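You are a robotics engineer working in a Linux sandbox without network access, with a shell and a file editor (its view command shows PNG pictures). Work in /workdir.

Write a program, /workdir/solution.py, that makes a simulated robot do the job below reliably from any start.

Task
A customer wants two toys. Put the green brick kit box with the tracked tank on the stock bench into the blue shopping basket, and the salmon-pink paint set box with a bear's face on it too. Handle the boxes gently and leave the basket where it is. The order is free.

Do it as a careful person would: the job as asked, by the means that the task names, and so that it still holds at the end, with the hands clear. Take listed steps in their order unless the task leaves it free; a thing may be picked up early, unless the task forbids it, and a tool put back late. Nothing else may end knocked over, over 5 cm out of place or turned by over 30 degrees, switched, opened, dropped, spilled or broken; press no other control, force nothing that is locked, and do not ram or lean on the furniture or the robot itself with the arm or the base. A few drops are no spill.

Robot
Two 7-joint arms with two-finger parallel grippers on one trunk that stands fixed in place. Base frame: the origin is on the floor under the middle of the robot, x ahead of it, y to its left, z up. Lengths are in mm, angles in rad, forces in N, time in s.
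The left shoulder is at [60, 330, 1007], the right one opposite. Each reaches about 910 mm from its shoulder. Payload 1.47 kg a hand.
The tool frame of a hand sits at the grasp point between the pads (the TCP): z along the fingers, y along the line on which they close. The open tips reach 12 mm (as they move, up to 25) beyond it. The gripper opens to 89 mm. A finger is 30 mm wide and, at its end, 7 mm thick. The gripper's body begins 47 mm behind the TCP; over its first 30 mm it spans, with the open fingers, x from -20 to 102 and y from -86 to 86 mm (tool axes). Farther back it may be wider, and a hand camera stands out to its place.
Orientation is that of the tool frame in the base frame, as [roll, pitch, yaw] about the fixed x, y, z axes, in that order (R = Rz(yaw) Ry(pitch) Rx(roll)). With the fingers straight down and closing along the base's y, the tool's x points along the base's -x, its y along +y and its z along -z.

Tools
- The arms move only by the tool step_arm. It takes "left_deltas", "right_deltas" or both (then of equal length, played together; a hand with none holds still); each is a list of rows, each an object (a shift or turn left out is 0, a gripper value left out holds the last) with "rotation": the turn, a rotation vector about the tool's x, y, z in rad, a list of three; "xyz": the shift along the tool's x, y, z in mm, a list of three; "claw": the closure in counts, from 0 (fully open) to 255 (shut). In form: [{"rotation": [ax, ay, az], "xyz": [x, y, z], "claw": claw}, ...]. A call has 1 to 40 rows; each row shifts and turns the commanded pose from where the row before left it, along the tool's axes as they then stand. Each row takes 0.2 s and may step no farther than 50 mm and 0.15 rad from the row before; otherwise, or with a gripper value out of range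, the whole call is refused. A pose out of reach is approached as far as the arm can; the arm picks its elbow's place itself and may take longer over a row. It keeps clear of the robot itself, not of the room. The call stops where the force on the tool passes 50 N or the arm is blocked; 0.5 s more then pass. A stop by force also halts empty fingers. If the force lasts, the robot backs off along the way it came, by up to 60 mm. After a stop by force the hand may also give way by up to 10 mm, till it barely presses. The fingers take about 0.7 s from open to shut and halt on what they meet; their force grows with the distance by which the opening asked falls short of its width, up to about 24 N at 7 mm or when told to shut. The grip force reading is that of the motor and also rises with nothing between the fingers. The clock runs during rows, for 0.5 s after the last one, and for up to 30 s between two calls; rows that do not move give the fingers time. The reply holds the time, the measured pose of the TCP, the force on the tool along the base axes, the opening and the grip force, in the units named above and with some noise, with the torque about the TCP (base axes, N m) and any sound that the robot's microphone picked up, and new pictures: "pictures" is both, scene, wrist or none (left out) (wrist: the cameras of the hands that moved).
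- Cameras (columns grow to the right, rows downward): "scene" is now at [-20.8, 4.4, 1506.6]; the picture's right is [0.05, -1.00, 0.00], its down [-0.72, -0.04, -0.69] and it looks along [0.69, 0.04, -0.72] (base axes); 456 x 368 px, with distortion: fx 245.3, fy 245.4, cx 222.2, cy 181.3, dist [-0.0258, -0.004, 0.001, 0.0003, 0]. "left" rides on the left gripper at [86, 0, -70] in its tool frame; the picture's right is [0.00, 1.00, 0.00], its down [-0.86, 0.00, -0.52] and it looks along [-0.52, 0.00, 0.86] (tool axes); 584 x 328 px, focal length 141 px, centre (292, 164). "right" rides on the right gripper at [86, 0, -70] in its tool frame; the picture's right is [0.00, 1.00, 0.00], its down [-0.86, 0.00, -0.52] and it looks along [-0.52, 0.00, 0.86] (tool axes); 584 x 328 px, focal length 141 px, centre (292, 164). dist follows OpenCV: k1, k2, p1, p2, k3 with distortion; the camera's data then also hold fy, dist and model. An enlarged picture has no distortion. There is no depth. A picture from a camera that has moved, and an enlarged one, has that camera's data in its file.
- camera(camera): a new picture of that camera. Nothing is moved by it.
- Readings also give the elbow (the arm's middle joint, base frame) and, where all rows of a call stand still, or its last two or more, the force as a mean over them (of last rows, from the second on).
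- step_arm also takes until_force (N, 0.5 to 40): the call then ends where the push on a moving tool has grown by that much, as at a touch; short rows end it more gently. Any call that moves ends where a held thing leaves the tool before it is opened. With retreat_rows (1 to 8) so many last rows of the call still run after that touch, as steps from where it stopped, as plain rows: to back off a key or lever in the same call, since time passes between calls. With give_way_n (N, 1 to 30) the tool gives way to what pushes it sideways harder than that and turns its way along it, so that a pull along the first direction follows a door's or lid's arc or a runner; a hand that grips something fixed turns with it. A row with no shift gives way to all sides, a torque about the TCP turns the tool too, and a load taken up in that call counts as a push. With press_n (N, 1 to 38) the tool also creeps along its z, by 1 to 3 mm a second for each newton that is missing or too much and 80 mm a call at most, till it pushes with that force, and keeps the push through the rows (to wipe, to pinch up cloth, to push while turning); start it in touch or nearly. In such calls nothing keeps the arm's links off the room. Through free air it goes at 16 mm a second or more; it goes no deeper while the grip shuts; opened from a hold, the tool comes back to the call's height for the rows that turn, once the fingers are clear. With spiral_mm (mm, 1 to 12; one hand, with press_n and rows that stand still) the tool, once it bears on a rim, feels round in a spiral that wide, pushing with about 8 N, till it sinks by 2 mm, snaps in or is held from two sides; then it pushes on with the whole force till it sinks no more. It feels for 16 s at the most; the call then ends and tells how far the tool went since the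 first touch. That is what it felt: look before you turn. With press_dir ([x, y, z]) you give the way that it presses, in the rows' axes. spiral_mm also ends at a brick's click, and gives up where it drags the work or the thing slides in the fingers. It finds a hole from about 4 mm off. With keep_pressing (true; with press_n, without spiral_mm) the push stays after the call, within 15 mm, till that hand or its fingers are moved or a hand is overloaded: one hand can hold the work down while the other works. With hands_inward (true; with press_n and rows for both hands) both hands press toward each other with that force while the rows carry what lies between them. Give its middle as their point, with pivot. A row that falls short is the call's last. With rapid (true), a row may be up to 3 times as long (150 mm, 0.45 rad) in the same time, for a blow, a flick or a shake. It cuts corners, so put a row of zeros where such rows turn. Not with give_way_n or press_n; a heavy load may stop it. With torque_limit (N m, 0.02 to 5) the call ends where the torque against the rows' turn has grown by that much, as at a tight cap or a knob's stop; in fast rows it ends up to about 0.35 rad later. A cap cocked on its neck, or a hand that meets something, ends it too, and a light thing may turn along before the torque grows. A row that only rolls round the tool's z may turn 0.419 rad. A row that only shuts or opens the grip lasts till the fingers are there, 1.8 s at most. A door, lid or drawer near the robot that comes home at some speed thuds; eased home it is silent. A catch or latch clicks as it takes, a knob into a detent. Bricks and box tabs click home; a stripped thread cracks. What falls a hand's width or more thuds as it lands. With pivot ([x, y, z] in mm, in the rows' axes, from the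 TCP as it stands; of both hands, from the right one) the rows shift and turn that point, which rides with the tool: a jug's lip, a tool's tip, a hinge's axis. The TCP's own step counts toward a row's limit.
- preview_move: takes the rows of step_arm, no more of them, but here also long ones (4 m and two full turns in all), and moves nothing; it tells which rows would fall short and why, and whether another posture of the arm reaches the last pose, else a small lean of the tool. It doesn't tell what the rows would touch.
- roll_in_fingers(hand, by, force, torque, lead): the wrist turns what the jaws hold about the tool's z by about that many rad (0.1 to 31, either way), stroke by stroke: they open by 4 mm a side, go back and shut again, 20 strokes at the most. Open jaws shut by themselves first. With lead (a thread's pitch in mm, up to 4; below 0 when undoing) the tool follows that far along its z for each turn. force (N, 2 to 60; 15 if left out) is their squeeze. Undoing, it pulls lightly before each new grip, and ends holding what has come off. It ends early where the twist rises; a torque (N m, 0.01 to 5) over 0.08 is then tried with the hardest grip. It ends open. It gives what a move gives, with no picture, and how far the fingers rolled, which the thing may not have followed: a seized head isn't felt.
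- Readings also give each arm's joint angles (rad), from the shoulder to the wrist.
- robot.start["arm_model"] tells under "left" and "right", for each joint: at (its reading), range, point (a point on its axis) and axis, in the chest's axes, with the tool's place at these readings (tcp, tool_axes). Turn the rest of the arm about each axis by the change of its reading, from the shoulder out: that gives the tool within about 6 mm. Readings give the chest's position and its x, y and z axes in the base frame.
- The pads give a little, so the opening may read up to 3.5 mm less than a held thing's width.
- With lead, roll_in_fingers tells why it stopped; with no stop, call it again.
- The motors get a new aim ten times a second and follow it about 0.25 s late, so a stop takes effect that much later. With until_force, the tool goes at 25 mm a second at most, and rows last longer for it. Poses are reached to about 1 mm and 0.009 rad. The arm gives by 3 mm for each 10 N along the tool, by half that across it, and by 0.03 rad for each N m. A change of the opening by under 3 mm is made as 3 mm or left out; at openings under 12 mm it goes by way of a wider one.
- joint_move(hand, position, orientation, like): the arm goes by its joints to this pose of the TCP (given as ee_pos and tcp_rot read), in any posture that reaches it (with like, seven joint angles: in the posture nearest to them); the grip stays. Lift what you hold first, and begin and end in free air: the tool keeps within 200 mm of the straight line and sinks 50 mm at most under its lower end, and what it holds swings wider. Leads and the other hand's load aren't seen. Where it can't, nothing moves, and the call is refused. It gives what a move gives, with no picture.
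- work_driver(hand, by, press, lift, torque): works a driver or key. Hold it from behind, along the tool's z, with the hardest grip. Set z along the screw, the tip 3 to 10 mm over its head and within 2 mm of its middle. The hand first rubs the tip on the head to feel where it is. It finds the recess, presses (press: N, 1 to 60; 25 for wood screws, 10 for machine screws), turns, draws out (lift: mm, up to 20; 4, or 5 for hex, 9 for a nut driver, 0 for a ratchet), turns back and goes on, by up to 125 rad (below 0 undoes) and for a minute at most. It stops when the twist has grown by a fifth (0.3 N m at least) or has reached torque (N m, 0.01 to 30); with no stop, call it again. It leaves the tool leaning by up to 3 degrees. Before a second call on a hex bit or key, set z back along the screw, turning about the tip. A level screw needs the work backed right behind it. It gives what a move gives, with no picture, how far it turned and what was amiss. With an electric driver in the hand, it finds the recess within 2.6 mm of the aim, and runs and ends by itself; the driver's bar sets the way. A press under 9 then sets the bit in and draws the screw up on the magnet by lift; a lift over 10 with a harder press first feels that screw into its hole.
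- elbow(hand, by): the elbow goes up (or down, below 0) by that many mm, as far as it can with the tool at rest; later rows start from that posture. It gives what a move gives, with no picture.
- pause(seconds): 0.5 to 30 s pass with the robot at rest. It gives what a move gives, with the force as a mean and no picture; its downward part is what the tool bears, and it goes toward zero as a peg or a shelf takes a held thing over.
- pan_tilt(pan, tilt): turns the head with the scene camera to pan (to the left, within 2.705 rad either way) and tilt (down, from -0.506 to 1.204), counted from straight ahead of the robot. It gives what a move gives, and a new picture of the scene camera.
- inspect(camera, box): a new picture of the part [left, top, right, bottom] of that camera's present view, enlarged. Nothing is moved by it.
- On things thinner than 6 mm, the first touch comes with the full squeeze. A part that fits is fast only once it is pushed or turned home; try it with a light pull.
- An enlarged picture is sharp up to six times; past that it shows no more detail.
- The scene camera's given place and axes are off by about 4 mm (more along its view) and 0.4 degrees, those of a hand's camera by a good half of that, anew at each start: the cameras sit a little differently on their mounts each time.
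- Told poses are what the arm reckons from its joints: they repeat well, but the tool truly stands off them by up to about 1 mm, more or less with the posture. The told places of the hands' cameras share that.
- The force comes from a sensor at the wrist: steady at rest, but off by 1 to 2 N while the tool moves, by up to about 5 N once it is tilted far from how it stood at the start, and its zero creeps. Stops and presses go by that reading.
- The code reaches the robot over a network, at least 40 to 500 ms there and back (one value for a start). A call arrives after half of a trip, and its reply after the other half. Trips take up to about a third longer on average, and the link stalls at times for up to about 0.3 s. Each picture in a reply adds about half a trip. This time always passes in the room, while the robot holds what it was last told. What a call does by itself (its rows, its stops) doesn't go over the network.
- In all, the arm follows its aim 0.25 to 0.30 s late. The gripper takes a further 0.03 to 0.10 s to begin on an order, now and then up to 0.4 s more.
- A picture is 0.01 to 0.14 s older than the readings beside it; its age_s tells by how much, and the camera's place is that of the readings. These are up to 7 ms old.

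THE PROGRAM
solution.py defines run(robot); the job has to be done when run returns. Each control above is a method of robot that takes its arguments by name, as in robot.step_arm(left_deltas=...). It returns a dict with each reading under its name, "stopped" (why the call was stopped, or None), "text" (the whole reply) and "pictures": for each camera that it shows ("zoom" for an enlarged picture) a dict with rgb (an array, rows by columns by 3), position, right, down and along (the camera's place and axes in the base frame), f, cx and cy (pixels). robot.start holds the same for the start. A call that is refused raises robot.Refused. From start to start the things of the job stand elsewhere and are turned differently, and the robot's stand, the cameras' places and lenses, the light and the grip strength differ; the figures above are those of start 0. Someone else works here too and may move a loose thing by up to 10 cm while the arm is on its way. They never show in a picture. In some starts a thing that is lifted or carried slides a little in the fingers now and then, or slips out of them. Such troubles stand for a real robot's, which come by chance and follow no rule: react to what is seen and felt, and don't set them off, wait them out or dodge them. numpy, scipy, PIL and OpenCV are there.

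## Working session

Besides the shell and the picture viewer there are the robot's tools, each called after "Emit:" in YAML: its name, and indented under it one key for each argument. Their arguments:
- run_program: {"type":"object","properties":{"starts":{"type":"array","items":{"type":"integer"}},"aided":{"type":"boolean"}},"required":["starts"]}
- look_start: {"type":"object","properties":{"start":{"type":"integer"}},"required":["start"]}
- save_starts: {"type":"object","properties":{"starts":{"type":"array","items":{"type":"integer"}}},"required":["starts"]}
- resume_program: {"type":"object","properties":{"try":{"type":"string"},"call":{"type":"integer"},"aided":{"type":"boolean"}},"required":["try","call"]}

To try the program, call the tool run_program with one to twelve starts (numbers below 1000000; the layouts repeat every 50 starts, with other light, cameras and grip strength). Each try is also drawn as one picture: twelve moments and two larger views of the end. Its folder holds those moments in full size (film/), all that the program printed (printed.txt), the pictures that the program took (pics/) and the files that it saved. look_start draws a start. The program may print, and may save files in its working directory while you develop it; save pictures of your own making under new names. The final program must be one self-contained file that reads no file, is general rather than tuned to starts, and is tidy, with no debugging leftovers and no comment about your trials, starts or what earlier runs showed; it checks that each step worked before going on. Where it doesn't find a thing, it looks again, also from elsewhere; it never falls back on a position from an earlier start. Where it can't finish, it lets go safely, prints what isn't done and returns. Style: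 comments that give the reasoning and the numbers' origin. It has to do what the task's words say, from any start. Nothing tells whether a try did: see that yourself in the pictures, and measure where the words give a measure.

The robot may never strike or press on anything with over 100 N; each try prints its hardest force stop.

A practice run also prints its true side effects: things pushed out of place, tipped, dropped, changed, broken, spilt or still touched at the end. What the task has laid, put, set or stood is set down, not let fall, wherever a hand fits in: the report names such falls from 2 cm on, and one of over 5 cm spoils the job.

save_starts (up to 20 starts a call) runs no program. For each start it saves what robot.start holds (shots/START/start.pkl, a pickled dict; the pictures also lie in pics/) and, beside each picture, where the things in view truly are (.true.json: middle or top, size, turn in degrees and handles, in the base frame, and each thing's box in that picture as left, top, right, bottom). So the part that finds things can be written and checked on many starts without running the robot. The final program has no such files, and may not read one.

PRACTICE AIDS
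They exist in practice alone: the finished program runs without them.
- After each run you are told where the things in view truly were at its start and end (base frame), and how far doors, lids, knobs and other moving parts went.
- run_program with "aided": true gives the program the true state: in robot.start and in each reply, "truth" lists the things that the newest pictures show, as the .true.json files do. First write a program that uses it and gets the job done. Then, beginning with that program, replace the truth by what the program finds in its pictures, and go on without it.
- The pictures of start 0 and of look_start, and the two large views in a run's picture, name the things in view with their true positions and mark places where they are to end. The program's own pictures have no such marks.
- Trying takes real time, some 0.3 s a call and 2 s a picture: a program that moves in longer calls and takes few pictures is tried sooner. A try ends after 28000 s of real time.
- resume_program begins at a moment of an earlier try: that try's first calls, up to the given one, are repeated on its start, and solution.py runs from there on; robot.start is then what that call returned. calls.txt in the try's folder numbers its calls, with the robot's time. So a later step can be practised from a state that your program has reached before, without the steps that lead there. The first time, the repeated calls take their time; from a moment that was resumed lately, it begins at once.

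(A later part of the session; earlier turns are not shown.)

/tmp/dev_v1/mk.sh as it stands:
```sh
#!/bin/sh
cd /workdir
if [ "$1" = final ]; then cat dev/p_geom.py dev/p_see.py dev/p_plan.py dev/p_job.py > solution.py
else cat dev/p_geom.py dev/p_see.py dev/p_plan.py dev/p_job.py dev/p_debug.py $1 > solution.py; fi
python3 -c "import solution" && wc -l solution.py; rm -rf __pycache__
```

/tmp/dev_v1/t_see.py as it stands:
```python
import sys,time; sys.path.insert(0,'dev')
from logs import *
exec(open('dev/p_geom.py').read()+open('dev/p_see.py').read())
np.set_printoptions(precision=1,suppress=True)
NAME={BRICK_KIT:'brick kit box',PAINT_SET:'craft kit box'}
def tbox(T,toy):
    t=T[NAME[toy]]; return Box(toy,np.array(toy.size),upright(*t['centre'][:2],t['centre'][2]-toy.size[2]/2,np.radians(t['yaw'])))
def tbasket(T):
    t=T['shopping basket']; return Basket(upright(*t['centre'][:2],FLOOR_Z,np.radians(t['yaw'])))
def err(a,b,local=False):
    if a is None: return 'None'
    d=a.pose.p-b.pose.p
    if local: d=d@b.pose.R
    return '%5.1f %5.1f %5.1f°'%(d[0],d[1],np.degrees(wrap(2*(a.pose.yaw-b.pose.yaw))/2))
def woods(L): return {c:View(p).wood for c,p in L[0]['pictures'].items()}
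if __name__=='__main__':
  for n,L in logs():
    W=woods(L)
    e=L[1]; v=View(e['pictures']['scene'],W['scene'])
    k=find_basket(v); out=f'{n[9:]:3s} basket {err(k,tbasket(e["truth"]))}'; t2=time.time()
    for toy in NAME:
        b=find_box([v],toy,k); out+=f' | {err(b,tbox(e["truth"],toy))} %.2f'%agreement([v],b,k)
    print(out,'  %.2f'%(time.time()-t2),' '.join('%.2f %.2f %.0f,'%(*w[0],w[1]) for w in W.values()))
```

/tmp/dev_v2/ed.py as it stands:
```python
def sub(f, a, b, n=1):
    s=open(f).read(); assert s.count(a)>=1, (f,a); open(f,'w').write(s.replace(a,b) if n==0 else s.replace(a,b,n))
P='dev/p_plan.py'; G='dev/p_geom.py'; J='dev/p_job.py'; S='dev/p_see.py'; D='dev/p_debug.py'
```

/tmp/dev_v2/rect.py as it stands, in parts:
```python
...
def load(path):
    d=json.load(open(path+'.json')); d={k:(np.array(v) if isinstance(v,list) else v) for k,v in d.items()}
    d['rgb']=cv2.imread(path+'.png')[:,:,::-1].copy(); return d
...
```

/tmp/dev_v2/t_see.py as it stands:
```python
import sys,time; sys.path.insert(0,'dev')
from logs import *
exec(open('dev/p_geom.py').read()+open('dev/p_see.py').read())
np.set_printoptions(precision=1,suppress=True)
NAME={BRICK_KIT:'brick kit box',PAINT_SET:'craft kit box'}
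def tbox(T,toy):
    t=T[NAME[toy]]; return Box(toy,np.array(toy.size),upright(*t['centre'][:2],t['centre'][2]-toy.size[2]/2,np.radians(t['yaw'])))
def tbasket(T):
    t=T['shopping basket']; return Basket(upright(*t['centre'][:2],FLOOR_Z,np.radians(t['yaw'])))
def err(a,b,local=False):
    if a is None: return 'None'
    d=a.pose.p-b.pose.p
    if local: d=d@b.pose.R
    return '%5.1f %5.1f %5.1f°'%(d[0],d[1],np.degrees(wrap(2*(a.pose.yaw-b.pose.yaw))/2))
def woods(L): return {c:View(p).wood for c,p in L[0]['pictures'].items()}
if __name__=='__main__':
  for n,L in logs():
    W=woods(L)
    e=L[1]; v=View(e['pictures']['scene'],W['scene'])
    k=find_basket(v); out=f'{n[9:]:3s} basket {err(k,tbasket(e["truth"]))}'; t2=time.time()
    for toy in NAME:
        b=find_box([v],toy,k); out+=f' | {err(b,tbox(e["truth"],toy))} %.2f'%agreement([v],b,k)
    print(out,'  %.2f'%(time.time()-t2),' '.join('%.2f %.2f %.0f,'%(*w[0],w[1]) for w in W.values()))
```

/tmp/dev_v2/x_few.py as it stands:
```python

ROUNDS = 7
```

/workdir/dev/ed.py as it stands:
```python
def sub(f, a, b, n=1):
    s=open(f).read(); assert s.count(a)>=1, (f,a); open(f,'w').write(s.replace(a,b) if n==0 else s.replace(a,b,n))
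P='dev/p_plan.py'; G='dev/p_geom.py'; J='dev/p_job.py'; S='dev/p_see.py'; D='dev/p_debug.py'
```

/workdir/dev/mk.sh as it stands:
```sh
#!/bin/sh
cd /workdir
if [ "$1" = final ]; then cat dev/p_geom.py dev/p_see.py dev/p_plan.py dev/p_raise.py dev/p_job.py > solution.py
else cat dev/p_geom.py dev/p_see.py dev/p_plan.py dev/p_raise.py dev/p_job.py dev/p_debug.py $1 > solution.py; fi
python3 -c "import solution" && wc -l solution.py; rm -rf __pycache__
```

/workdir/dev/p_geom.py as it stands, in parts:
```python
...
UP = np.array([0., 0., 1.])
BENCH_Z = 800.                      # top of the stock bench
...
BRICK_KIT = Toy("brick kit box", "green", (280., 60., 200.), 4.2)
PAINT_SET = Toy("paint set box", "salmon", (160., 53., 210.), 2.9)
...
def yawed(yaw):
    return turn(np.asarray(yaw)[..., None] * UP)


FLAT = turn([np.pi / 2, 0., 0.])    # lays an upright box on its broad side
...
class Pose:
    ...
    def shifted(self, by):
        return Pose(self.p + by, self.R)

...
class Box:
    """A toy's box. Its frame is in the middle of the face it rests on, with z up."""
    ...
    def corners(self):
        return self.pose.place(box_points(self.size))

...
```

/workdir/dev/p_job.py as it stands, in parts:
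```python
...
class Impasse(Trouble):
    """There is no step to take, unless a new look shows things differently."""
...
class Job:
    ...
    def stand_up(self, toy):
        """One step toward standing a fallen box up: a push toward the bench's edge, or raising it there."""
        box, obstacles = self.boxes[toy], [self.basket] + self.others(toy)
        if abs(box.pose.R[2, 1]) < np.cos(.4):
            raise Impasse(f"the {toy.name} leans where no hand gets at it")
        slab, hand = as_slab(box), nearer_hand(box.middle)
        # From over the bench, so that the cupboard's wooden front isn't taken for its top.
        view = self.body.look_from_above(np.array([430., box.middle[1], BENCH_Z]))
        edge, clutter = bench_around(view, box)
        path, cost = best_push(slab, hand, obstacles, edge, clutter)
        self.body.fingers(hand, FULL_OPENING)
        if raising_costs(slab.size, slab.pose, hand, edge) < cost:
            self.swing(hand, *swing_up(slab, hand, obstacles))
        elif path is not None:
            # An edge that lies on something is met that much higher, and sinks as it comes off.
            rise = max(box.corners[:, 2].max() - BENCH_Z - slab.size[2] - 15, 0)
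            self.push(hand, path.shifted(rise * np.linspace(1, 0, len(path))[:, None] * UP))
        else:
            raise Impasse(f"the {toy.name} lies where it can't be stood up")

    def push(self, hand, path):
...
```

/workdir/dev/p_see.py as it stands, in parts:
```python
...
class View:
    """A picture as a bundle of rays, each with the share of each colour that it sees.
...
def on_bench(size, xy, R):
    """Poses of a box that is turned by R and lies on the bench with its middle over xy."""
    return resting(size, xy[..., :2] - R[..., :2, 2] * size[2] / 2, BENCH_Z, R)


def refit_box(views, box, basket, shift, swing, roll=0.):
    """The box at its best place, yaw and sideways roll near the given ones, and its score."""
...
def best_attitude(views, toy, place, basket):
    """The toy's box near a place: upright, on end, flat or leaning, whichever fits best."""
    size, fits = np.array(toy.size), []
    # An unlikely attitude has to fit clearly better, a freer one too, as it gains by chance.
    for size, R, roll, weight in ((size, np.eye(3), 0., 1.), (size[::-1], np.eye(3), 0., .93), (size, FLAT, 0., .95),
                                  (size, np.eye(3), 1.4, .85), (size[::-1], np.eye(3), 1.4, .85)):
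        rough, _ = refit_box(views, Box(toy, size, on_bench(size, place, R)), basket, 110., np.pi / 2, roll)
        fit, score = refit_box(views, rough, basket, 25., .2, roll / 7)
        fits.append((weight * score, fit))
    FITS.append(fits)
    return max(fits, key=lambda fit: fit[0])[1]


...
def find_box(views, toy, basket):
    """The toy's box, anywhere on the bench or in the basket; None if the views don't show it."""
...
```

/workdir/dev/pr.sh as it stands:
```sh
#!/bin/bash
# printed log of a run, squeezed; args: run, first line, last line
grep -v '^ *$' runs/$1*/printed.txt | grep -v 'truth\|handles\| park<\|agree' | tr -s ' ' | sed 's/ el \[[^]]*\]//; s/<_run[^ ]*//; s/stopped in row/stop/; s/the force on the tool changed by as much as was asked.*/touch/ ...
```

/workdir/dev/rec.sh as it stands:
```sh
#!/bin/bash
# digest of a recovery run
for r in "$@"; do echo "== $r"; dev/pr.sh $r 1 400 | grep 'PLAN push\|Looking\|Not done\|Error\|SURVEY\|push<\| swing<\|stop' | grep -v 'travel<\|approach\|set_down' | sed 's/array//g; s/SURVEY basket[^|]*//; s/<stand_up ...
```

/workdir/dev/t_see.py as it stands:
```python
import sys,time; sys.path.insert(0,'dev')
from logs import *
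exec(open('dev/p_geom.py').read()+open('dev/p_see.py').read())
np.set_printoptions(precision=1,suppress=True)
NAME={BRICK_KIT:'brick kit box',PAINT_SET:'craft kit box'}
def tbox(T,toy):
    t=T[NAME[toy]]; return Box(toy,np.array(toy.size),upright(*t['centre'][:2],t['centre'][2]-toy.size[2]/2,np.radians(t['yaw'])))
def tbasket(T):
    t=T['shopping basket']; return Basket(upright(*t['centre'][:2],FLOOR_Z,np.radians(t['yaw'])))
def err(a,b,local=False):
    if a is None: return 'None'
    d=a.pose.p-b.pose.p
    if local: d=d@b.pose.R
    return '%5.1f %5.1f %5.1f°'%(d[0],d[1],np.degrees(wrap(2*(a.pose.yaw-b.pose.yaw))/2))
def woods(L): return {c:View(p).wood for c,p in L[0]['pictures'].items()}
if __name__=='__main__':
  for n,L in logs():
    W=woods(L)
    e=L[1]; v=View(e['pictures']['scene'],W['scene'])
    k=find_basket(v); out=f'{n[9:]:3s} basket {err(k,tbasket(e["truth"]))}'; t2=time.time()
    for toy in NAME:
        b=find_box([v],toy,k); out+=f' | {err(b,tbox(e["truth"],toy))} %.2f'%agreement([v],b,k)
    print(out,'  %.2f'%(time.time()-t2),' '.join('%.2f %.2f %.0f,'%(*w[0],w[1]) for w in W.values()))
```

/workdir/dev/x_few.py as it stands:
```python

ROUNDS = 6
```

View /workdir/pics/v1.png

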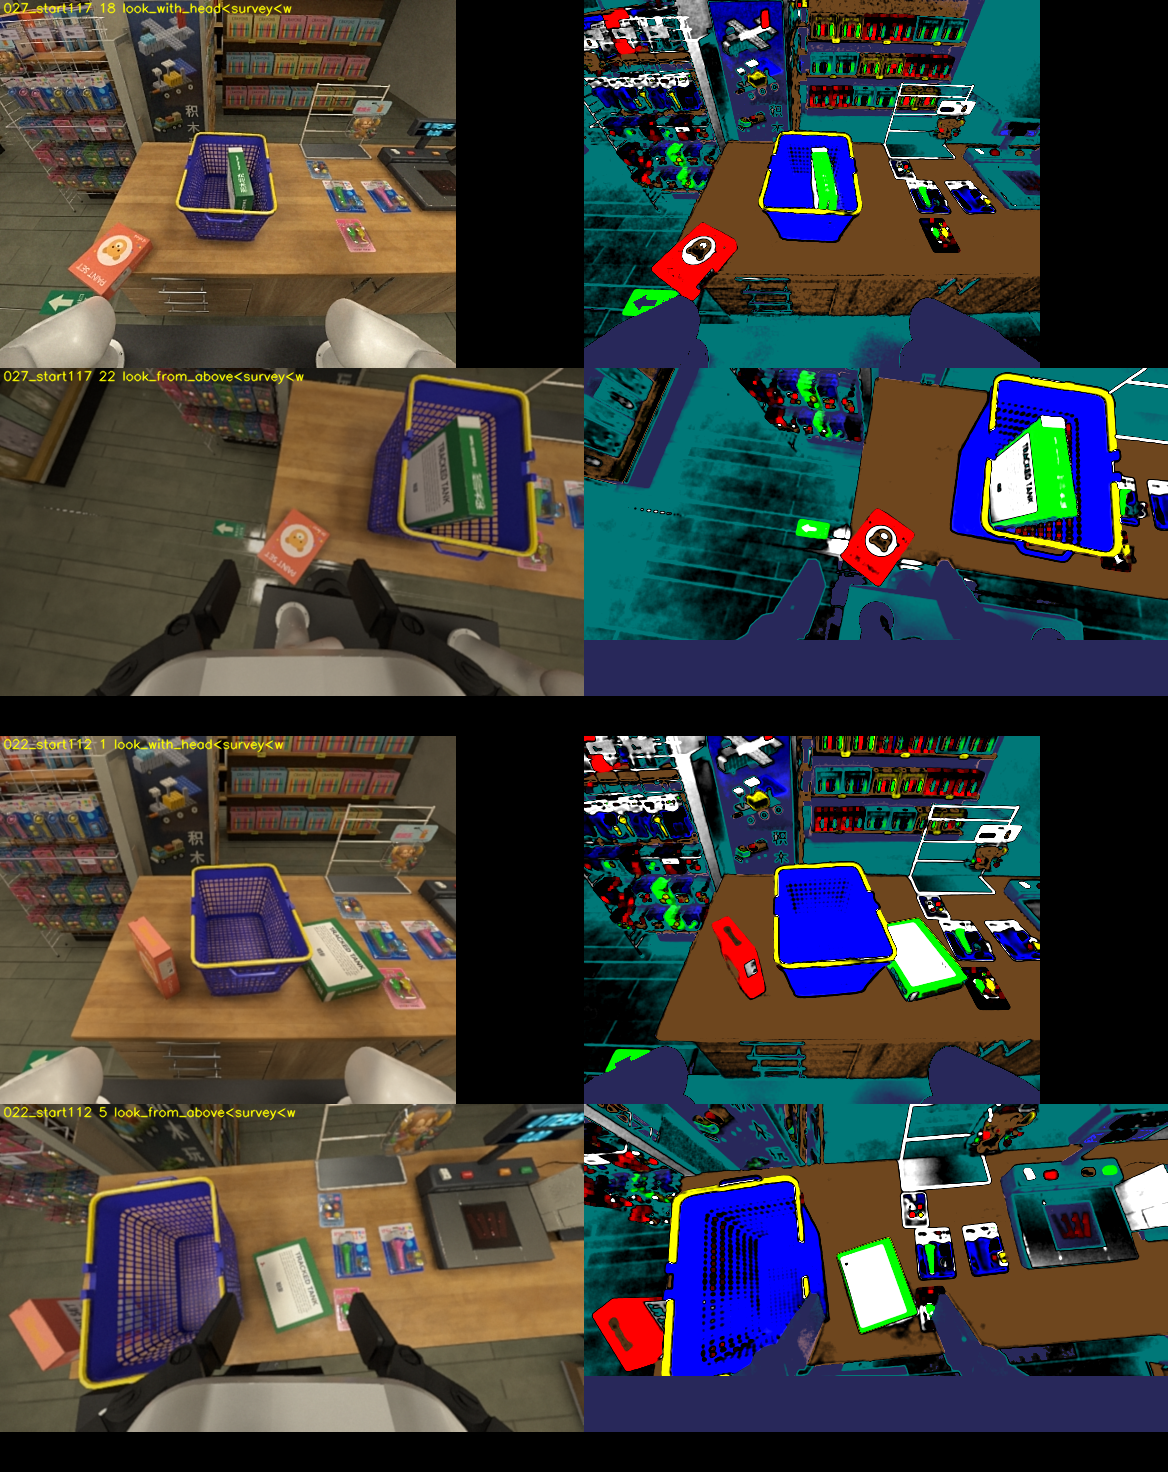

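```bash
cd /workdir; export OMP_NUM_THREADS=1; cat > dev/t_tilt.py <<'E'
import sys; sys.path.insert(0,'dev')
from t_see import *
from multiprocessing import Pool
def work(f):
    L=pickle.load(open(f,'rb')); W=woods(L); out=[]; seen=set()
    for i,e in enumerate(L):
        if e['tag'].startswith('look_from_above<stand_up'):
            es=L[i-3:i+1]; toy=BRICK_KIT if 'right' in e['pictures'] else PAINT_SET; t=e['truth'][NAME[toy]]; key=tuple(np.round(np.array(t['centre'])/20))
            if key in seen: continue
            seen.add(key); vs=[View(p,W.get(c)) for x in es for c,p in x['pictures'].items()]; k=tbasket(e['truth'])
            box=find_box(vs[:3],toy,k); slab=box.size[[0,1,2]]; res=[]
            flat=Box(toy,box.size,on_bench(box.size,box.middle,yawed(box.pose.yaw)@FLAT)); side=Box(toy,box.size[::-1],on_bench(box.size[::-1],box.middle,yawed(box.pose.yaw+np.pi/2)@FLAT))
            _,s0=refit_box(vs,flat,k,40.,.15)
            for b in (flat,side):
                fit,s=refit_box(vs,b,k,40.,.15,.3); res.append((s,fit))
            s,fit=max(res,key=lambda r:r[0])
            out.append((t['tilt'],'%s%s %2d %.0f %.2f %s'%(f[5:8],toy.colour[0],90-t['tilt'],np.degrees(np.arccos(abs(fit.pose.R[2,1]))),s/s0,(fit.middle-t['centre']).round().astype(int).tolist())))
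    return out
R=sorted(sum(Pool(2).map(work,sorted(glob.glob('runs/01[5-7]*/log2.pkl')+glob.glob('runs/02*/log2.pkl')),1),[]))
print(' | '.join(r[1] for r in R))
E
time python3 dev/t_tilt.py
```

```text
017g 16 16 1.10 [1, -6, 0] | 023g 16 13 1.09 [3, -10, -4] | 023g 15 14 1.11 [2, -10, -3] | 023g 14 17 1.08 [1, 1, 5] | 017g 13 10 1.07 [1, -18, -2] | 023g 10 16 1.10 [-9, -5, 16] | 028g 10 10 1.09 [-5, 1, 0] | 028g 10 10 1.09 [-5, 1, 1] | 028g 10 11 1.11 [-5, 1, 2] | 028g  9 10 1.08 [-7, 1, 2] | 020g  6 17 1.09 [-4, 1, 13] | 028g  6 9 1.10 [-7, 0, 7] | 020g  5 15 1.10 [-3, -1, 7] | 024g  5 15 1.26 [-3, 2, -1] | 028g  5 15 1.24 [-2, 1, -2] | 015s  0 6 1.03 [-2, -1, 12] | 016g  0 3 1.01 [-1, -2, 6] | 020g  0 4 1.02 [0, 1, 11] | 020g  0 4 1.04 [-1, -1, 9] | 020g  0 4 1.04 [-1, 0, 9] | 020g  0 4 1.06 [-6, -1, 10] | 021g  0 4 1.02 [0, 2, 10] | 021g  0 5 1.02 [-3, 1, 8] | 022g  0 2 1.01 [-1, -2, 6] | 022g  0 4 1.01 [0, -1, 10] | 022g  0 4 1.02 [-3, -1, 8] | 023s  0 4 1.01 [1, -1, 8] | 023s  0 5 1.02 [-2, -2, 10] | 023s  0 5 1.02 [0, -1, 10] | 025s  0 10 1.03 [-2, -1, 19] | 025s  0 12 1.03 [-3, -1, 22] | 025s  0 6 1.02 [-5, -1, 11] | 025s  0 7 1.04 [-3, -3, 13] | 026s  0 4 1.03 [-3, -1, 8] | 026s  0 6 1.02 [-1, -2, 12] | 027s  0 7 1.03 [-2, -3, 12] | 027s  0 7 1.03 [-5, -3, 14]
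real	2m41.714s
user	4m46.607s
sys	0m0.991s
```

```bash
cd /workdir; python3 - <<'E'
import sys,re; sys.path.insert(0,'dev')
from ed import *
sub(S,'''    # An unlikely attitude has to fit clearly better, a freer one too, as it gains by chance.
    for size, R, roll, weight in ((size, np.eye(3), 0., 1.), (size[::-1], np.eye(3), 0., .93), (size, FLAT, 0., .95),
                                  (size, np.eye(3), 1.4, .85), (size[::-1], np.eye(3), 1.4, .85)):
''','''    # An unlikely attitude has to fit clearly better; a free roll too, as it gains up to 6 % by chance.
    for size, R, roll, weight in ((size, np.eye(3), 0., 1.), (size[::-1], np.eye(3), 0., .93), (size, FLAT, 0., .93),
                                  (size, np.eye(3), 1.4, .86), (size[::-1], np.eye(3), 1.4, .86)):
''')
sub(J,'''            # An edge that lies on something is met that much higher, and sinks as it comes off.
            rise = max(box.corners[:, 2].max() - BENCH_Z - slab.size[2] - 15, 0)
            self.push(hand, path.shifted(rise * np.linspace(1, 0, len(path))[:, None] * UP))
''','''            self.push(hand, path)
''')
sub(J,'''np.cos(.4):
            raise Impasse(f"the {toy.name} leans where no hand gets at it")''','''np.cos(.14):
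            raise Impasse(f"the {toy.name} rests on something that a push would drag along")''')
E
echo '
ROUNDS = 8' > dev/x_few.py; dev/mk.sh dev/x_few.py
```

```text
1309 solution.py
```

Emit:
resume_program:
  try: "013_start117"
  call: 56
  aided: true

```text
start 117: the program ran to its end; ended at 398 s after 73 calls; force stops 0; side effects: none; picture: runs/029_start117/film.png
truly, at the start (base frame, mm): brick kit box middle [741.0, -322.0, 900.0], turned -39.0 degrees; shopping basket middle [605.0, -24.0, 908.0], turned 177.0 degrees; craft kit box middle [545.0, 345.0, 905.0], turned -31.0 degrees; right basket handle middle [439.0, -15.0, 1021.0], turned to -0.0 degrees (shut 0.0, open 97.0); sticky hand toy middle [455.0, -520.0, 814.0], turned -90.0 degrees
truly, at the end (base frame, mm): brick kit box middle [607.0, -66.0, 903.0], turned 4.0 degrees; shopping basket middle [605.0, -24.0, 908.0], turned 177.0 degrees; craft kit box middle [568.0, 29.0, 883.0], turned -81.0 degrees
truly, parts that move: right basket handle turns from 0 (shut) to 97 (open) degrees: -0 at the start, -0 to -0 on the way, -0 at the end; left basket handle turns from 0 (shut) to 97 (open) degrees: -0 at the start, -0 to -0 on the way, -0 at the end; top bench drawer unit drawer slides from 0 (shut) to 475 (open) mm: 0 at the start, 0 to 0 on the way, 0 at the end; second bench drawer unit drawer slides from 0 (shut) to 475 (open) mm: 0 at the start, 0 to 0 on the way, 0 at the end
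```

Emit:
resume_program:
  try: "010_start8"
  call: 33
  aided: true

```text
start 8: the program ran to its end; ended at 383 s after 93 calls; force stops 0; side effects: none; picture: runs/030_start8/film.png
truly, at the start (base frame, mm): brick kit box middle [480.0, -346.0, 900.0], turned 25.0 degrees; shopping basket middle [650.0, -50.0, 908.0], turned 0.0 degrees; craft kit box middle [604.0, 418.0, 905.0], turned -30.0 degrees; left basket handle middle [484.0, -50.0, 1021.0], turned to -0.0 degrees (shut 0.0, open 97.0)
truly, at the end (base frame, mm): brick kit box middle [647.0, -88.0, 903.0], turned 0.0 degrees; shopping basket middle [650.0, -50.0, 908.0], turned 0.0 degrees; craft kit box middle [589.0, 3.0, 908.0], turned 0.0 degrees
truly, parts that move: left basket handle turns from 0 (shut) to 97 (open) degrees: -0 at the start, -0 to -0 on the way, -0 at the end; right basket handle turns from 0 (shut) to 97 (open) degrees: -0 at the start, -0 to -0 on the way, -0 at the end; top bench drawer unit drawer slides from 0 (shut) to 475 (open) mm: 0 at the start, 0 to 0 on the way, 0 at the end; second bench drawer unit drawer slides from 0 (shut) to 475 (open) mm: 0 at the start, 0 to 0 on the way, 0 at the end
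```

```bash
cd /workdir; dev/rec.sh 029 030 | grep -v ' push \[.*F'
```

```text
== 029
| green [605 -71.1 900 ] yaw 4.3 tilt 0 h200 | salmon [343 392.5 839.9] yaw -103.6 tilt 97 h210
PLAN push [343 392.5 826.5] yaw -103.6 tilt 0 h53 edge 294 now inf push 30.8 (([321.4, 516.1, 843 ]), ([299.4, 474.2, 843 ]), ([76.4, 84.5, 0 ]))
| green [602.8 -67.5 900 ] yaw 4.8 tilt 0 h200 | salmon [342.4 375.9 826.5] yaw -96.4 tilt 90 h210
PLAN push [342.4 375.9 826.5] yaw -96.4 tilt 0 h53 edge 294 now 21.1 push 25.9 (([379.3, 256 , 843 ]), ([390 , 289.2, 843 ]), ([-96.4, -91.9, 0 ]))
 28 246.2 l swing [262, 445, 827] F [0.2, -0.7, -0.1] w 88.9 0.0
 30 255.9 l swing [327, 384, 955] F [0.0, -0.3, -2.3] w 52.4 26.1
 31 257.4 l swing [327, 384, 952] F [0.4, -0.3, -2.3] w 52.4 26.4 q7 -1.3 stop 1 (left hand): touch
| green [603.7 -67.9 900 ] yaw 4.0 tilt 0 h200 | salmon [411.3 375.8 880 ] yaw -6.5 tilt 0 h160
Looking again: the paint set box can't be brought into the basket from where it is
| green [603.8 -68.1 900 ] yaw 4.0 tilt 0 h200 | salmon [411.4 375.5 880 ] yaw -6.6 tilt 0 h160
| green [606.6 -68.5 900 ] yaw 4.0 tilt 0 h200 | salmon [565.4 28.4 880 ] yaw 12.0 tilt 0 h160
== 030
| green [ 481.4 -347.1 900 ] yaw 25.6 tilt 0 h200 | salmon [542.3 304 826.5] yaw -29.5 tilt 90 h210
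| green [645.4 -88.4 900 ] yaw 0.1 tilt 0 h200 | salmon [542.1 304.1 826.5] yaw -28.9 tilt 90 h210
PLAN push [542.1 304.1 826.5] yaw -28.9 tilt 0 h53 edge 295 now inf push 10.0 (([658.8, 277.7, 843 ]), ([423.2, 356.3, 843 ]), ([-28.9, 11 , 0 ]))
| green [646.1 -88.6 900 ] yaw -0.4 tilt 0 h200 | salmon [336 314.2 826.5] yaw 10.7 tilt 90 h210
PLAN push [336 314.2 826.5] yaw 10.7 tilt 0 h53 edge 301 now 2.8 push 9.1 (([326.4, 454.9, 843 ]), ([339.2, 409.7, 843 ]), ([100.7, 98.4, 0 ]))
 54 271.3 l swing [258, 386, 826] F [-1.5, -2.1, 0.5] w 88.8 0.1
 56 280.8 l swing [347, 299, 1005] F [0.6, 0.5, -2.3] w 52.5 24.0
 57 282.3 l swing [346, 301, 997] F [0.1, 0.5, -1.0] w 52.5 22.6 q7 0.3 stop 1 (left hand): touch
| green [646.8 -88.2 900 ] yaw -0.4 tilt 0 h200 | salmon [405.5 313.4 905 ] yaw 11.1 tilt 0 h210
| green [648.7 -88.5 900 ] yaw -0.7 tilt 0 h200 | salmon [588.3 5.8 905 ] yaw 0.3 tilt 0 h210
```

```bash
cd /workdir && dev/mk.sh final && wc -l solution.py dev/p_*.py && cat dev/p_geom.py dev/p_see.py
```

```text
1252 solution.py
  1252 solution.py
   169 dev/p_aided.py
    55 dev/p_debug.py
   171 dev/p_geom.py
   390 dev/p_job.py
   275 dev/p_plan.py
   122 dev/p_raise.py
   294 dev/p_see.py
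  2728 total
from collections import namedtuple
from dataclasses import dataclass, replace
from functools import reduce
from itertools import product

import cv2
import numpy as np
from scipy.optimize import differential_evolution
from scipy.spatial.transform import Rotation

# ---------------------------------------------------------------------------
# The room and the robot (mm, rad, N)
# ---------------------------------------------------------------------------
UP = np.array([0., 0., 1.])
BENCH_Z = 800.                      # top of the stock bench

# The basket, measured in pictures taken from straight above it. Its walls
# taper, and its two yellow handles lie folded on the rim.
FLOOR_Z = BENCH_Z + 3.
FLOOR_HALF = np.array([175., 110.])
MOUTH_HALF = np.array([208., 138.])
CORNER_RADIUS = 25.
RIM_Z = BENCH_Z + 230.              # highest point: the handles' hinges
CARRY_Z = RIM_Z + 35.               # a carried box's lowest corner: room for it to slide a little

SHOULDER = {"left": np.array([60., 330., 1007.]), "right": np.array([60., -330., 1007.])}
OTHER_HAND = {"left": "right", "right": "left"}
# From the arm model: the wrist joint lies 247 behind the TCP and 76 beside the
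# tool's axis; upper arm and forearm span 649, of which the arm uses about 640.
WRIST_BACK, WRIST_ASIDE, ARM_SPAN = 247., 76., 636.
FULL_OPENING = 88.8

Toy = namedtuple("Toy", "name colour size weight")
BRICK_KIT = Toy("brick kit box", "green", (280., 60., 200.), 4.2)
PAINT_SET = Toy("paint set box", "salmon", (160., 53., 210.), 2.9)


def unit(v):
    return v / np.linalg.norm(v, axis=-1, keepdims=True)


def batches(items, size=100):
    """The items in slices, which keeps the arrays that grow from them small."""
    return [items[k:k + size] for k in range(0, len(items), size)]


def wrap(angle):
    return (angle + np.pi) % (2 * np.pi) - np.pi


def turn(rotvec):
    """Rotation matrices of rotation vectors, for any leading shape."""
    rotvec = np.asarray(rotvec, float)
    flat = Rotation.from_rotvec(rotvec.reshape(-1, 3)).as_matrix()
    return flat.reshape(rotvec.shape[:-1] + (3, 3))


def yawed(yaw):
    return turn(np.asarray(yaw)[..., None] * UP)


FLAT = turn([np.pi / 2, 0., 0.])    # lays an upright box on its broad side
FLIP = np.diag([1., -1., -1.])      # the tool's axes with the fingers down and the camera ahead


@dataclass
class Pose:
    """A place and a turn; both may carry the same leading axes."""
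    p: np.ndarray
    R: np.ndarray

    def __matmul__(self, other):
        return Pose(self.p + (self.R @ other.p[..., None])[..., 0], self.R @ other.R)

    def __getitem__(self, index):
        return Pose(self.p[index], self.R[index])

    def __len__(self):
        return len(self.p)

    def inverse(self):
        back = np.swapaxes(self.R, -1, -2)
        return Pose(-(back @ self.p[..., None])[..., 0], back)

    def place(self, points):
        return self.p[..., None, :] + points @ np.swapaxes(self.R, -1, -2)

    def local(self, points):
        return (points.reshape(-1, 3) @ self.R - self.p @ self.R).reshape(points.shape)

    def shifted(self, by):
        return Pose(self.p + by, self.R)

    @property
    def yaw(self):
        return np.arctan2(self.R[..., 1, 0], self.R[..., 0, 0])


def upright(x, y, z, yaw):
    return Pose(np.stack(np.broadcast_arrays(x, y, z), -1).astype(float), yawed(yaw))


def pointing(yaw, tilt):
    """Tool axes with the camera toward yaw and the fingers tilted that way from straight down."""
    return yawed(yaw) @ turn(np.multiply.outer(tilt, [0., -1., 0.])) @ FLIP


def beyond_outline(points, half, radius=0.):
    """How far points lie outside a rectangle or a block with rounded corners; below 0 inside."""
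    beyond = [np.abs(points[..., k]) - (extent - radius) for k, extent in enumerate(half)]
    outside = np.sqrt(sum(np.maximum(part, 0) ** 2 for part in beyond))
    return outside + np.minimum(reduce(np.maximum, beyond), 0) - radius


@dataclass
class Box:
    """A toy's box. Its frame is in the middle of the face it rests on, with z up."""
    toy: Toy
    size: np.ndarray
    pose: Pose

    def distance(self, points):
        return beyond_outline(self.pose.local(points) - UP * self.size / 2, self.size / 2)

    @property
    def corners(self):
        return self.pose.place(box_points(self.size))

    @property
    def middle(self):
        return self.pose.p + self.pose.R[:, 2] * self.size[2] / 2

    @property
    def stands(self):
        return self.pose.R[2, 2] > np.cos(.2)       # from 0.25 rad on it would tip


@dataclass
class Basket:
    """The basket. Its frame is in the middle of its floor, with x along its length."""
    pose: Pose

    def beyond_wall(self, points):
        """How far the points lie outside the inner wall at their own height."""
        local = self.pose.local(points)
        half = [np.interp(local[..., 2], [0, RIM_Z - FLOOR_Z], ends) for ends in zip(FLOOR_HALF, MOUTH_HALF)]
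        return beyond_outline(local, half, CORNER_RADIUS)

    def holds(self, box):
        """Whether the box is down in the basket, and doesn't lie on its rim."""
        return self.beyond_wall(box.middle) < 0 and box.middle[2] < RIM_Z - 20

    def distance(self, points):
        # Wall and handle together are 19 thick; the grips on the short ends stand out by 27 more.
        beyond = self.beyond_wall(points)
        thick = np.where(np.abs(self.pose.local(points)[..., 1]) < 65, 46., 19.)
        aside = np.maximum(-beyond, beyond - thick)
        above = points[..., 2] - RIM_Z
        return np.maximum(aside, above)


def box_points(size, counts=(2, 2, 2)):
    """A grid of points through a box, in its frame; by default its corners."""
    grid = np.meshgrid(*(np.linspace(-.5, .5, n) for n in counts), indexing="ij")
    return (np.stack(grid, -1).reshape(-1, 3) + UP / 2) * size


def resting(size, xy, z, R):
    """Poses of a box turned by R, the middle of its foot over xy and its lowest corner at z."""
    lowest = (box_points(size) @ R[..., 2, :, None]).min((-1, -2))
    return Pose(np.stack(np.broadcast_arrays(xy[..., 0], xy[..., 1], z - lowest), -1), R)


# ---------------------------------------------------------------------------
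# Seeing
#
# There is no depth, but the sizes are known. Each pixel is a ray with a colour,
# and a thing's pose is the one in which its model covers the rays of its own
# colour and none that show the bench behind it.
# ---------------------------------------------------------------------------
WORK_AREA = np.array([[260., -680.], [1060., 580.]])     # opposite corners of the bench top in reach
WOOD = np.array([.28, -.52])        # log(R/G) and log(B/G) of the bench, without a colour cast
GRIPPER_ROW = 272                   # a hand camera sees the gripper's body from this row down
HANDLE_Z, HANDLE_HALF, HANDLE_CORNER = BENCH_Z + 222., np.array([219.5, 149.5]), 30.


def ramp(x, zero, one):
    return np.clip((x - zero) / (one - zero), 0, 1)


def within(points, area, margin=0.):
    return ((points[..., :2] > area[0] - margin) & (points[..., :2] < area[1] + margin)).all(-1)


class View:
    """A picture as a bundle of rays, each with the share of each colour that it sees.

    Colours are told by their ratios, which shade doesn't change, and relative to the
    bench's wood as this camera sees it, which takes out the cast.
    """

    def __init__(self, picture, wood=None):
        rgb = cv2.GaussianBlur(picture["rgb"].astype(np.float32), (0, 0), .6)
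        rows, columns = np.indices(rgb.shape[:2]) + .5
        fx, fy = picture["f"], picture.get("fy", picture["f"])
        lens = np.array([[fx, 0, picture["cx"]], [0, fy, picture["cy"]], [0, 0, 1]])
        flat = cv2.undistortPoints(np.dstack([columns, rows]).reshape(-1, 1, 2), lens, picture.get("dist"))
        self.origin = np.asarray(picture["position"], float)
        self.rays = unit(flat[:, 0] @ [picture["right"], picture["down"]] + picture["along"])

        log, bright, strongest = np.log(rgb + 4), rgb.mean(-1), rgb.max(-1)
        ratios = log[..., [0, 2]] - log[..., [1]]
        self.wood = wood or self.measure_wood(ratios.reshape(-1, 2), bright.ravel())
        red, blue = np.moveaxis(ratios - self.wood[0] + WOOD, -1, 0)
        # Measured (red, blue): green top (-.6, -.55), salmon top (.45, -.28), handles (.1, -1.1),
        # basket (.1, 1.3), white (.04, -.1), floor (-.02, -.25). The ramps lie between these.
        lit = ramp(strongest, 20, 35)
        salmon = ramp(red + blue, -.1, .04) * ramp(red, .18, .28) * ramp(blue, -.02, -.12) * ramp(strongest, 50, 80)
        green = ramp(red, -.08, -.22) * ramp(blue, -.08, -.22) * lit
        pale = ramp(red, .18, .12) * ramp(np.abs(blue + .14), .24, .16) * (1 - green)
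        white = pale * ramp(bright / self.wood[1], .85, 1.1)
        colours = {
            "green": green,
            # Wood seen through the basket's mesh blurs to specks of salmon.
            "salmon": cv2.morphologyEx(salmon, cv2.MORPH_OPEN, np.ones((3, 3))),
            "yellow": ramp(red + blue, -.38, -.58) * ramp(np.abs(red - .1), .2, .12) * ramp(bright, 50, 90),
            "blue": ramp(blue, .1, .4) * ramp(red, -.3, -.15),
            "wood": ramp(np.hypot(red - WOOD[0], (blue - WOOD[1]) / 1.3), .17, .09) * lit,
            "white": white,
            "floor": pale * ramp(bright / self.wood[1], .8, .65) * ramp(strongest, 35, 55),
            "dark": ramp(strongest, 55, 35),
        }
        # The robot's own parts tell nothing: its gripper, and what is white in front of the bench.
        on_hand = "dist" not in picture
        short = self.at_height(BENCH_Z)[:, 0].reshape(rows.shape) < WORK_AREA[0, 0]
        hidden = on_hand & (rows > GRIPPER_ROW) | short & (white > .1)
        self.colours = {name: np.where(hidden, name == "dark", share).ravel() for name, share in colours.items()}

    def measure_wood(self, ratios, bright):
        """The ratios and the brightness that prevail on the bench top."""
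        on_bench = within(self.at_height(BENCH_Z), WORK_AREA, -60.) & (bright > 70)
        wood = WOOD, 130.
        for radius in (.28, .15, .08):
            alike = on_bench & (np.linalg.norm(ratios - wood[0], axis=-1) < radius)
            if alike.sum() > 1000:
                wood = np.median(ratios[alike], 0), np.median(bright[alike])
        return wood

    def at_height(self, z, chosen=slice(None)):
        """Where the rays come down to z; far away for those that don't."""
        rays = self.rays[chosen]
        return self.origin + rays * ((z - self.origin[2]) / np.minimum(rays[:, 2], -1e-3))[:, None]

    def covered_by(self, box, margin=0.):
        grown = box.pose.shifted(-margin * box.pose.R[:, 2])
        return np.isfinite(meeting(box.size + 2 * margin, grown[None], self.origin, self.rays)[0][0])


def some(chosen, count):
    """The indices of up to count of the chosen."""
    return np.random.default_rng(0).permutation(np.flatnonzero(chosen))[:count]


def scattered(middle, spread, count):
    return middle + np.random.default_rng(0).uniform(-1, 1, (count, len(spread))) * spread


def best_of(score, guesses, margin):
    """The parameters with the highest score, and that score, bred from the best of the guesses."""
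    guesses = guesses[np.argsort(-score(guesses))[:40]]
    bounds = np.stack([guesses.min(0) - margin, guesses.max(0) + margin], 1)
    found = differential_evolution(lambda x: -score(x.T), bounds, strategy="randtobest1bin", init=guesses, seed=0,
                                   maxiter=10 * len(bounds), tol=0, recombination=.9, polish=False,
                                   vectorized=True, updating="deferred")
    return found.x, -found.fun


def meeting(size, poses, origin, rays):
    """For each pose of a box and each ray: how far along it the box begins, and whether with its top."""
    start = np.float32(np.einsum("ni,nik->kn", origin - poses.p, poses.R) - (UP * size / 2)[:, None])
    pace = 1 / (np.float32(poses.R.transpose(2, 0, 1)) @ np.float32(rays.T) + 1e-9)
    middle, half = pace * -start[..., None], np.abs(pace) * np.float32(size / 2)[:, None, None]
    planes = middle - half
    enter, leave = planes.max(0), (middle + half).min(0)
    return np.where(leave > np.maximum(enter, 0), enter, np.inf), enter == planes[2]


def basket_depth(basket, origin, rays):
    """How far along each ray the basket's wall or floor is; 0 for rays that miss it."""
    depths = (np.linspace(RIM_Z, FLOOR_Z, 29) - origin[2]) / np.minimum(rays[:, 2:], -1e-3)
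    beyond = basket.beyond_wall(origin + rays[:, None] * depths[..., None])
    met = (np.abs(beyond - 5) < 18) | (np.sign(beyond) != np.sign(beyond[:, :1]))
    met[:, -1] |= beyond[:, -1] < 0
    return np.where(met.any(1), depths[np.arange(len(rays)), met.argmax(1)], 0)


class Evidence:
    """What some rays of a view say for and against a toy's box covering them, in pixels."""

    def __init__(self, view, toy, basket, chosen, count=3000):
        taken = some(chosen, count)
        seen = {name: share[taken] for name, share in view.colours.items()}
        self.origin, self.rays = view.origin, view.rays[taken]
        self.pixels = chosen.sum() / max(len(taken), 1)
        # Labels and glare are white and the fingers dark. The sides bear pictures in all
        # colours (the tank is partly yellow), while the top is plain.
        own = seen[toy.colour]
        behind = seen["wood"] + seen["blue"] + seen["yellow"] * (toy is not BRICK_KIT)
        rest = np.clip(1 - own - behind - seen["white"] - seen["dark"], 0, 1)
        self.on_side = own + .4 * seen["white"] + .2 * rest - behind - .5 * seen["floor"]
        self.on_top = self.on_side - .9 * rest
        # The basket speaks against a box only where the box would be in front of it.
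        self.depth = np.full(len(taken), 1e4)
        of_basket = seen["blue"] + seen["yellow"] > .3
        self.depth[of_basket] = basket_depth(basket, self.origin, self.rays[of_basket])

    def score(self, size, poses):
        scores = []
        for k in range(0, len(poses.p), 50):
            depth, top = meeting(size, poses[k:k + 50], self.origin, self.rays)
            scores.append(np.where(depth < self.depth, np.where(top, self.on_top, self.on_side), 0).sum(1))
        return np.concatenate(scores) * self.pixels


def plausibility(evidence, size, poses, basket):
    """The evidence for each pose of a box, less 40 pixels for each mm that it would cut into the basket's wall."""
    points = poses.place(box_points(size, (4, 2, 3)))
    beyond = np.where(points[..., 2] < RIM_Z, basket.beyond_wall(points), 0)
    cut = np.minimum(beyond.max(-1), -beyond.min(-1))
    return sum(e.score(size, poses) for e in evidence) - 40 * np.maximum(cut - 8, 0)


def agreement(views, box, basket):
    """How well the views show the box: the share of its own colour and its labels, less that of wood."""
    own, white, wood, count = 0, 0, 0, 0
    for view in views:
        seen = {name: share[view.covered_by(box)] for name, share in view.colours.items()}
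        own, white, wood = own + seen[box.toy.colour].sum(), white + seen["white"].sum(), wood + seen["wood"].sum()
        count += np.clip(1 - seen["dark"] - seen["blue"], 0, 1).sum()
    return (own + min(white, own) - wood) / max(count, 300)


def on_bench(size, xy, R):
    """Poses of a box that is turned by R and lies on the bench with its middle over xy."""
    return resting(size, xy[..., :2] - R[..., :2, 2] * size[2] / 2, BENCH_Z, R)


def refit_box(views, box, basket, shift, swing, roll=0.):
    """The box at its best place, yaw and sideways roll near the given ones, and its score."""
    evidence = [Evidence(view, box.toy, basket, view.covered_by(box, shift + 20)) for view in views]

    def poses(x):
        R = yawed(x[:, 2]) @ box.pose.R @ turn(x[:, 3:] * [1, 0, 0])
        return on_bench(box.size, box.middle[:2] + x[:, :2], R)

    spread = np.array([shift, shift, swing, roll])
    x, score = best_of(lambda x: plausibility(evidence, box.size, poses(x), basket),
                       scattered(0, spread, 800 if roll else 400), spread / 2)
    return replace(box, pose=poses(x[None])[0]), score


def best_attitude(views, toy, place, basket):
    """The toy's box near a place: upright, on end, flat or leaning, whichever fits best."""
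    size, fits = np.array(toy.size), []
    # An unlikely attitude has to fit clearly better; a free roll too, as it gains up to 6 % by chance.
    for size, R, roll, weight in ((size, np.eye(3), 0., 1.), (size[::-1], np.eye(3), 0., .93), (size, FLAT, 0., .93),
                                  (size, np.eye(3), 1.4, .86), (size[::-1], np.eye(3), 1.4, .86)):
        rough, _ = refit_box(views, Box(toy, size, on_bench(size, place, R)), basket, 110., np.pi / 2, roll)
        fit, score = refit_box(views, rough, basket, 25., .2, roll / 7)
        fits.append((weight * score, fit))
    FITS.append(fits)
    return max(fits, key=lambda fit: fit[0])[1]


FITS = []


def find_box(views, toy, basket):
    """The toy's box, anywhere on the bench or in the basket; None if the views don't show it."""
    size, rng = np.array(toy.size), np.random.default_rng(0)
    places, evidence = [], []
    for view in views:
        over_bench = within(view.at_height(BENCH_Z + 100), WORK_AREA, 100.)
        own = some(over_bench & (view.colours[toy.colour] > .5), 600)
        places.append(view.at_height(BENCH_Z + rng.uniform(40, 200, len(own)), own))
        evidence.append(Evidence(view, toy, basket, over_bench, 6000))
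    places = np.concatenate(places)
    places = places[within(places, WORK_AREA)]
    yaws = yawed(rng.uniform(0, np.pi, len(places)))
    found = []
    if len(places):
        scores = np.max([sum(e.score(size, on_bench(size, places, R)) for e in evidence) for R in (yaws, yaws @ FLAT)], 0)
    # Goods on the shelves have these colours too, so the best few places are tried.
    while len(places) and len(found) < 6:
        best = places[scores.argmax()]
        box = best_attitude(views, toy, best, basket)
        found.append((agreement(views, box, basket), box))
        if found[-1][0] > .5:
            break
        far = np.linalg.norm((places - best)[:, :2], axis=1) > 170
        places, scores = places[far], scores[far]
    return max(found + [(.35, None)], key=lambda fit: fit[0])[1]


def refit_held(view, box, tool, basket):
    """The box in the hand, where it can only slide and turn in the plane of the pads."""
    evidence = Evidence(view, box.toy, basket, view.covered_by(box, 25.), 4000)
    grip = box.pose.local(tool.p)

    def poses(x):
        R = turn(x[:, 3:] @ [[0, 1, 0], [0, 0, 1]])
        return box.pose @ Pose(grip + x[:, :3] - R @ grip, R)

    def score(x):
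        # The brick kit's ends are out of the picture, so of equal fits the least slide is taken.
        share = evidence.score(box.size, poses(x)) / evidence.pixels / len(evidence.rays)
        return share - .006 * np.abs(x / [30, 30, 60, .6, .3]).sum(1)

    # The shift and the turn across the pads only take up the error of the camera's mount.
    spread = np.array([8, 3, 25, .3, .02])
    x, _ = best_of(score, scattered([0, 0, -15, 0, 0], spread, 600), spread)
    return replace(box, pose=poses(x[None] * [1, 0, 1, 1, 0])[0])


def handle_points(view):
    """The yellow that a view shows at the handles' height, one point to each 4 mm square."""
    points = view.at_height(HANDLE_Z, view.colours["yellow"] > .5)[:, :2]
    return 4 * np.unique(np.round(points[within(points, WORK_AREA, 200.)] / 4), axis=0)


def fit_handles(points, guess, shift, swing):
    """The basket near a guess whose folded handles pass through most of the points, and how many."""
    middle, spread = np.append(guess.p[:2], guess.yaw), np.array([shift, shift, swing])
    points = points[some(np.linalg.norm(points - middle[:2], axis=1) < 420, 2000)]

    def score(x):
        local = (points - x[:, None, :2]) @ yawed(x[:, 2])[:, :2, :2]
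        return (1 / (1 + (beyond_outline(local, HANDLE_HALF, HANDLE_CORNER) / 12) ** 2)).sum(1)

    (x, y, yaw), count = best_of(score, scattered(middle, spread, 600), spread / 4)
    return Basket(upright(x, y, FLOOR_Z, yaw)), count


def find_basket(view):
    """The basket, anywhere on the bench; None if the view doesn't show it."""
    blue = view.at_height(BENCH_Z + 130, view.colours["blue"] > .9)
    blue = blue[within(blue, WORK_AREA)]
    if len(blue) < 500:
        return None
    points = handle_points(view)
    basket, count = max((fit_handles(points, upright(*np.median(blue, 0), yaw), 110., np.pi / 6)
                         for yaw in np.radians([-60, 0, 60])), key=lambda fit: fit[1])
    return basket if count > 120 else None      # seen whole, the handles give 230 and more


def bench_around(view, box):
    """How far ahead the bench's front edge is, and what lies on it near a box, a point to each 10 mm square."""
    points, wood = view.at_height(BENCH_Z), view.colours["wood"]
    near = within(points, box.middle[1] * np.array([0, 1]) + [[100., -400.], [1000., 400.]])
    near &= ~view.covered_by(box, 15.)
    # The edge has wood in the 30 mm behind it and none in the 30 mm before it.
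    counts, places = np.histogram(points[near, 0], np.arange(100., 520.), weights=wood[near])
    edge = places[30 + np.correlate(counts, np.repeat([-2., 1.], 30)).argmax()]
    things = near & (wood + view.colours["dark"] < .1) & (points[:, 0] > edge + 15)
    return edge, 10 * np.unique(np.round(points[things] / 10), axis=0)
```

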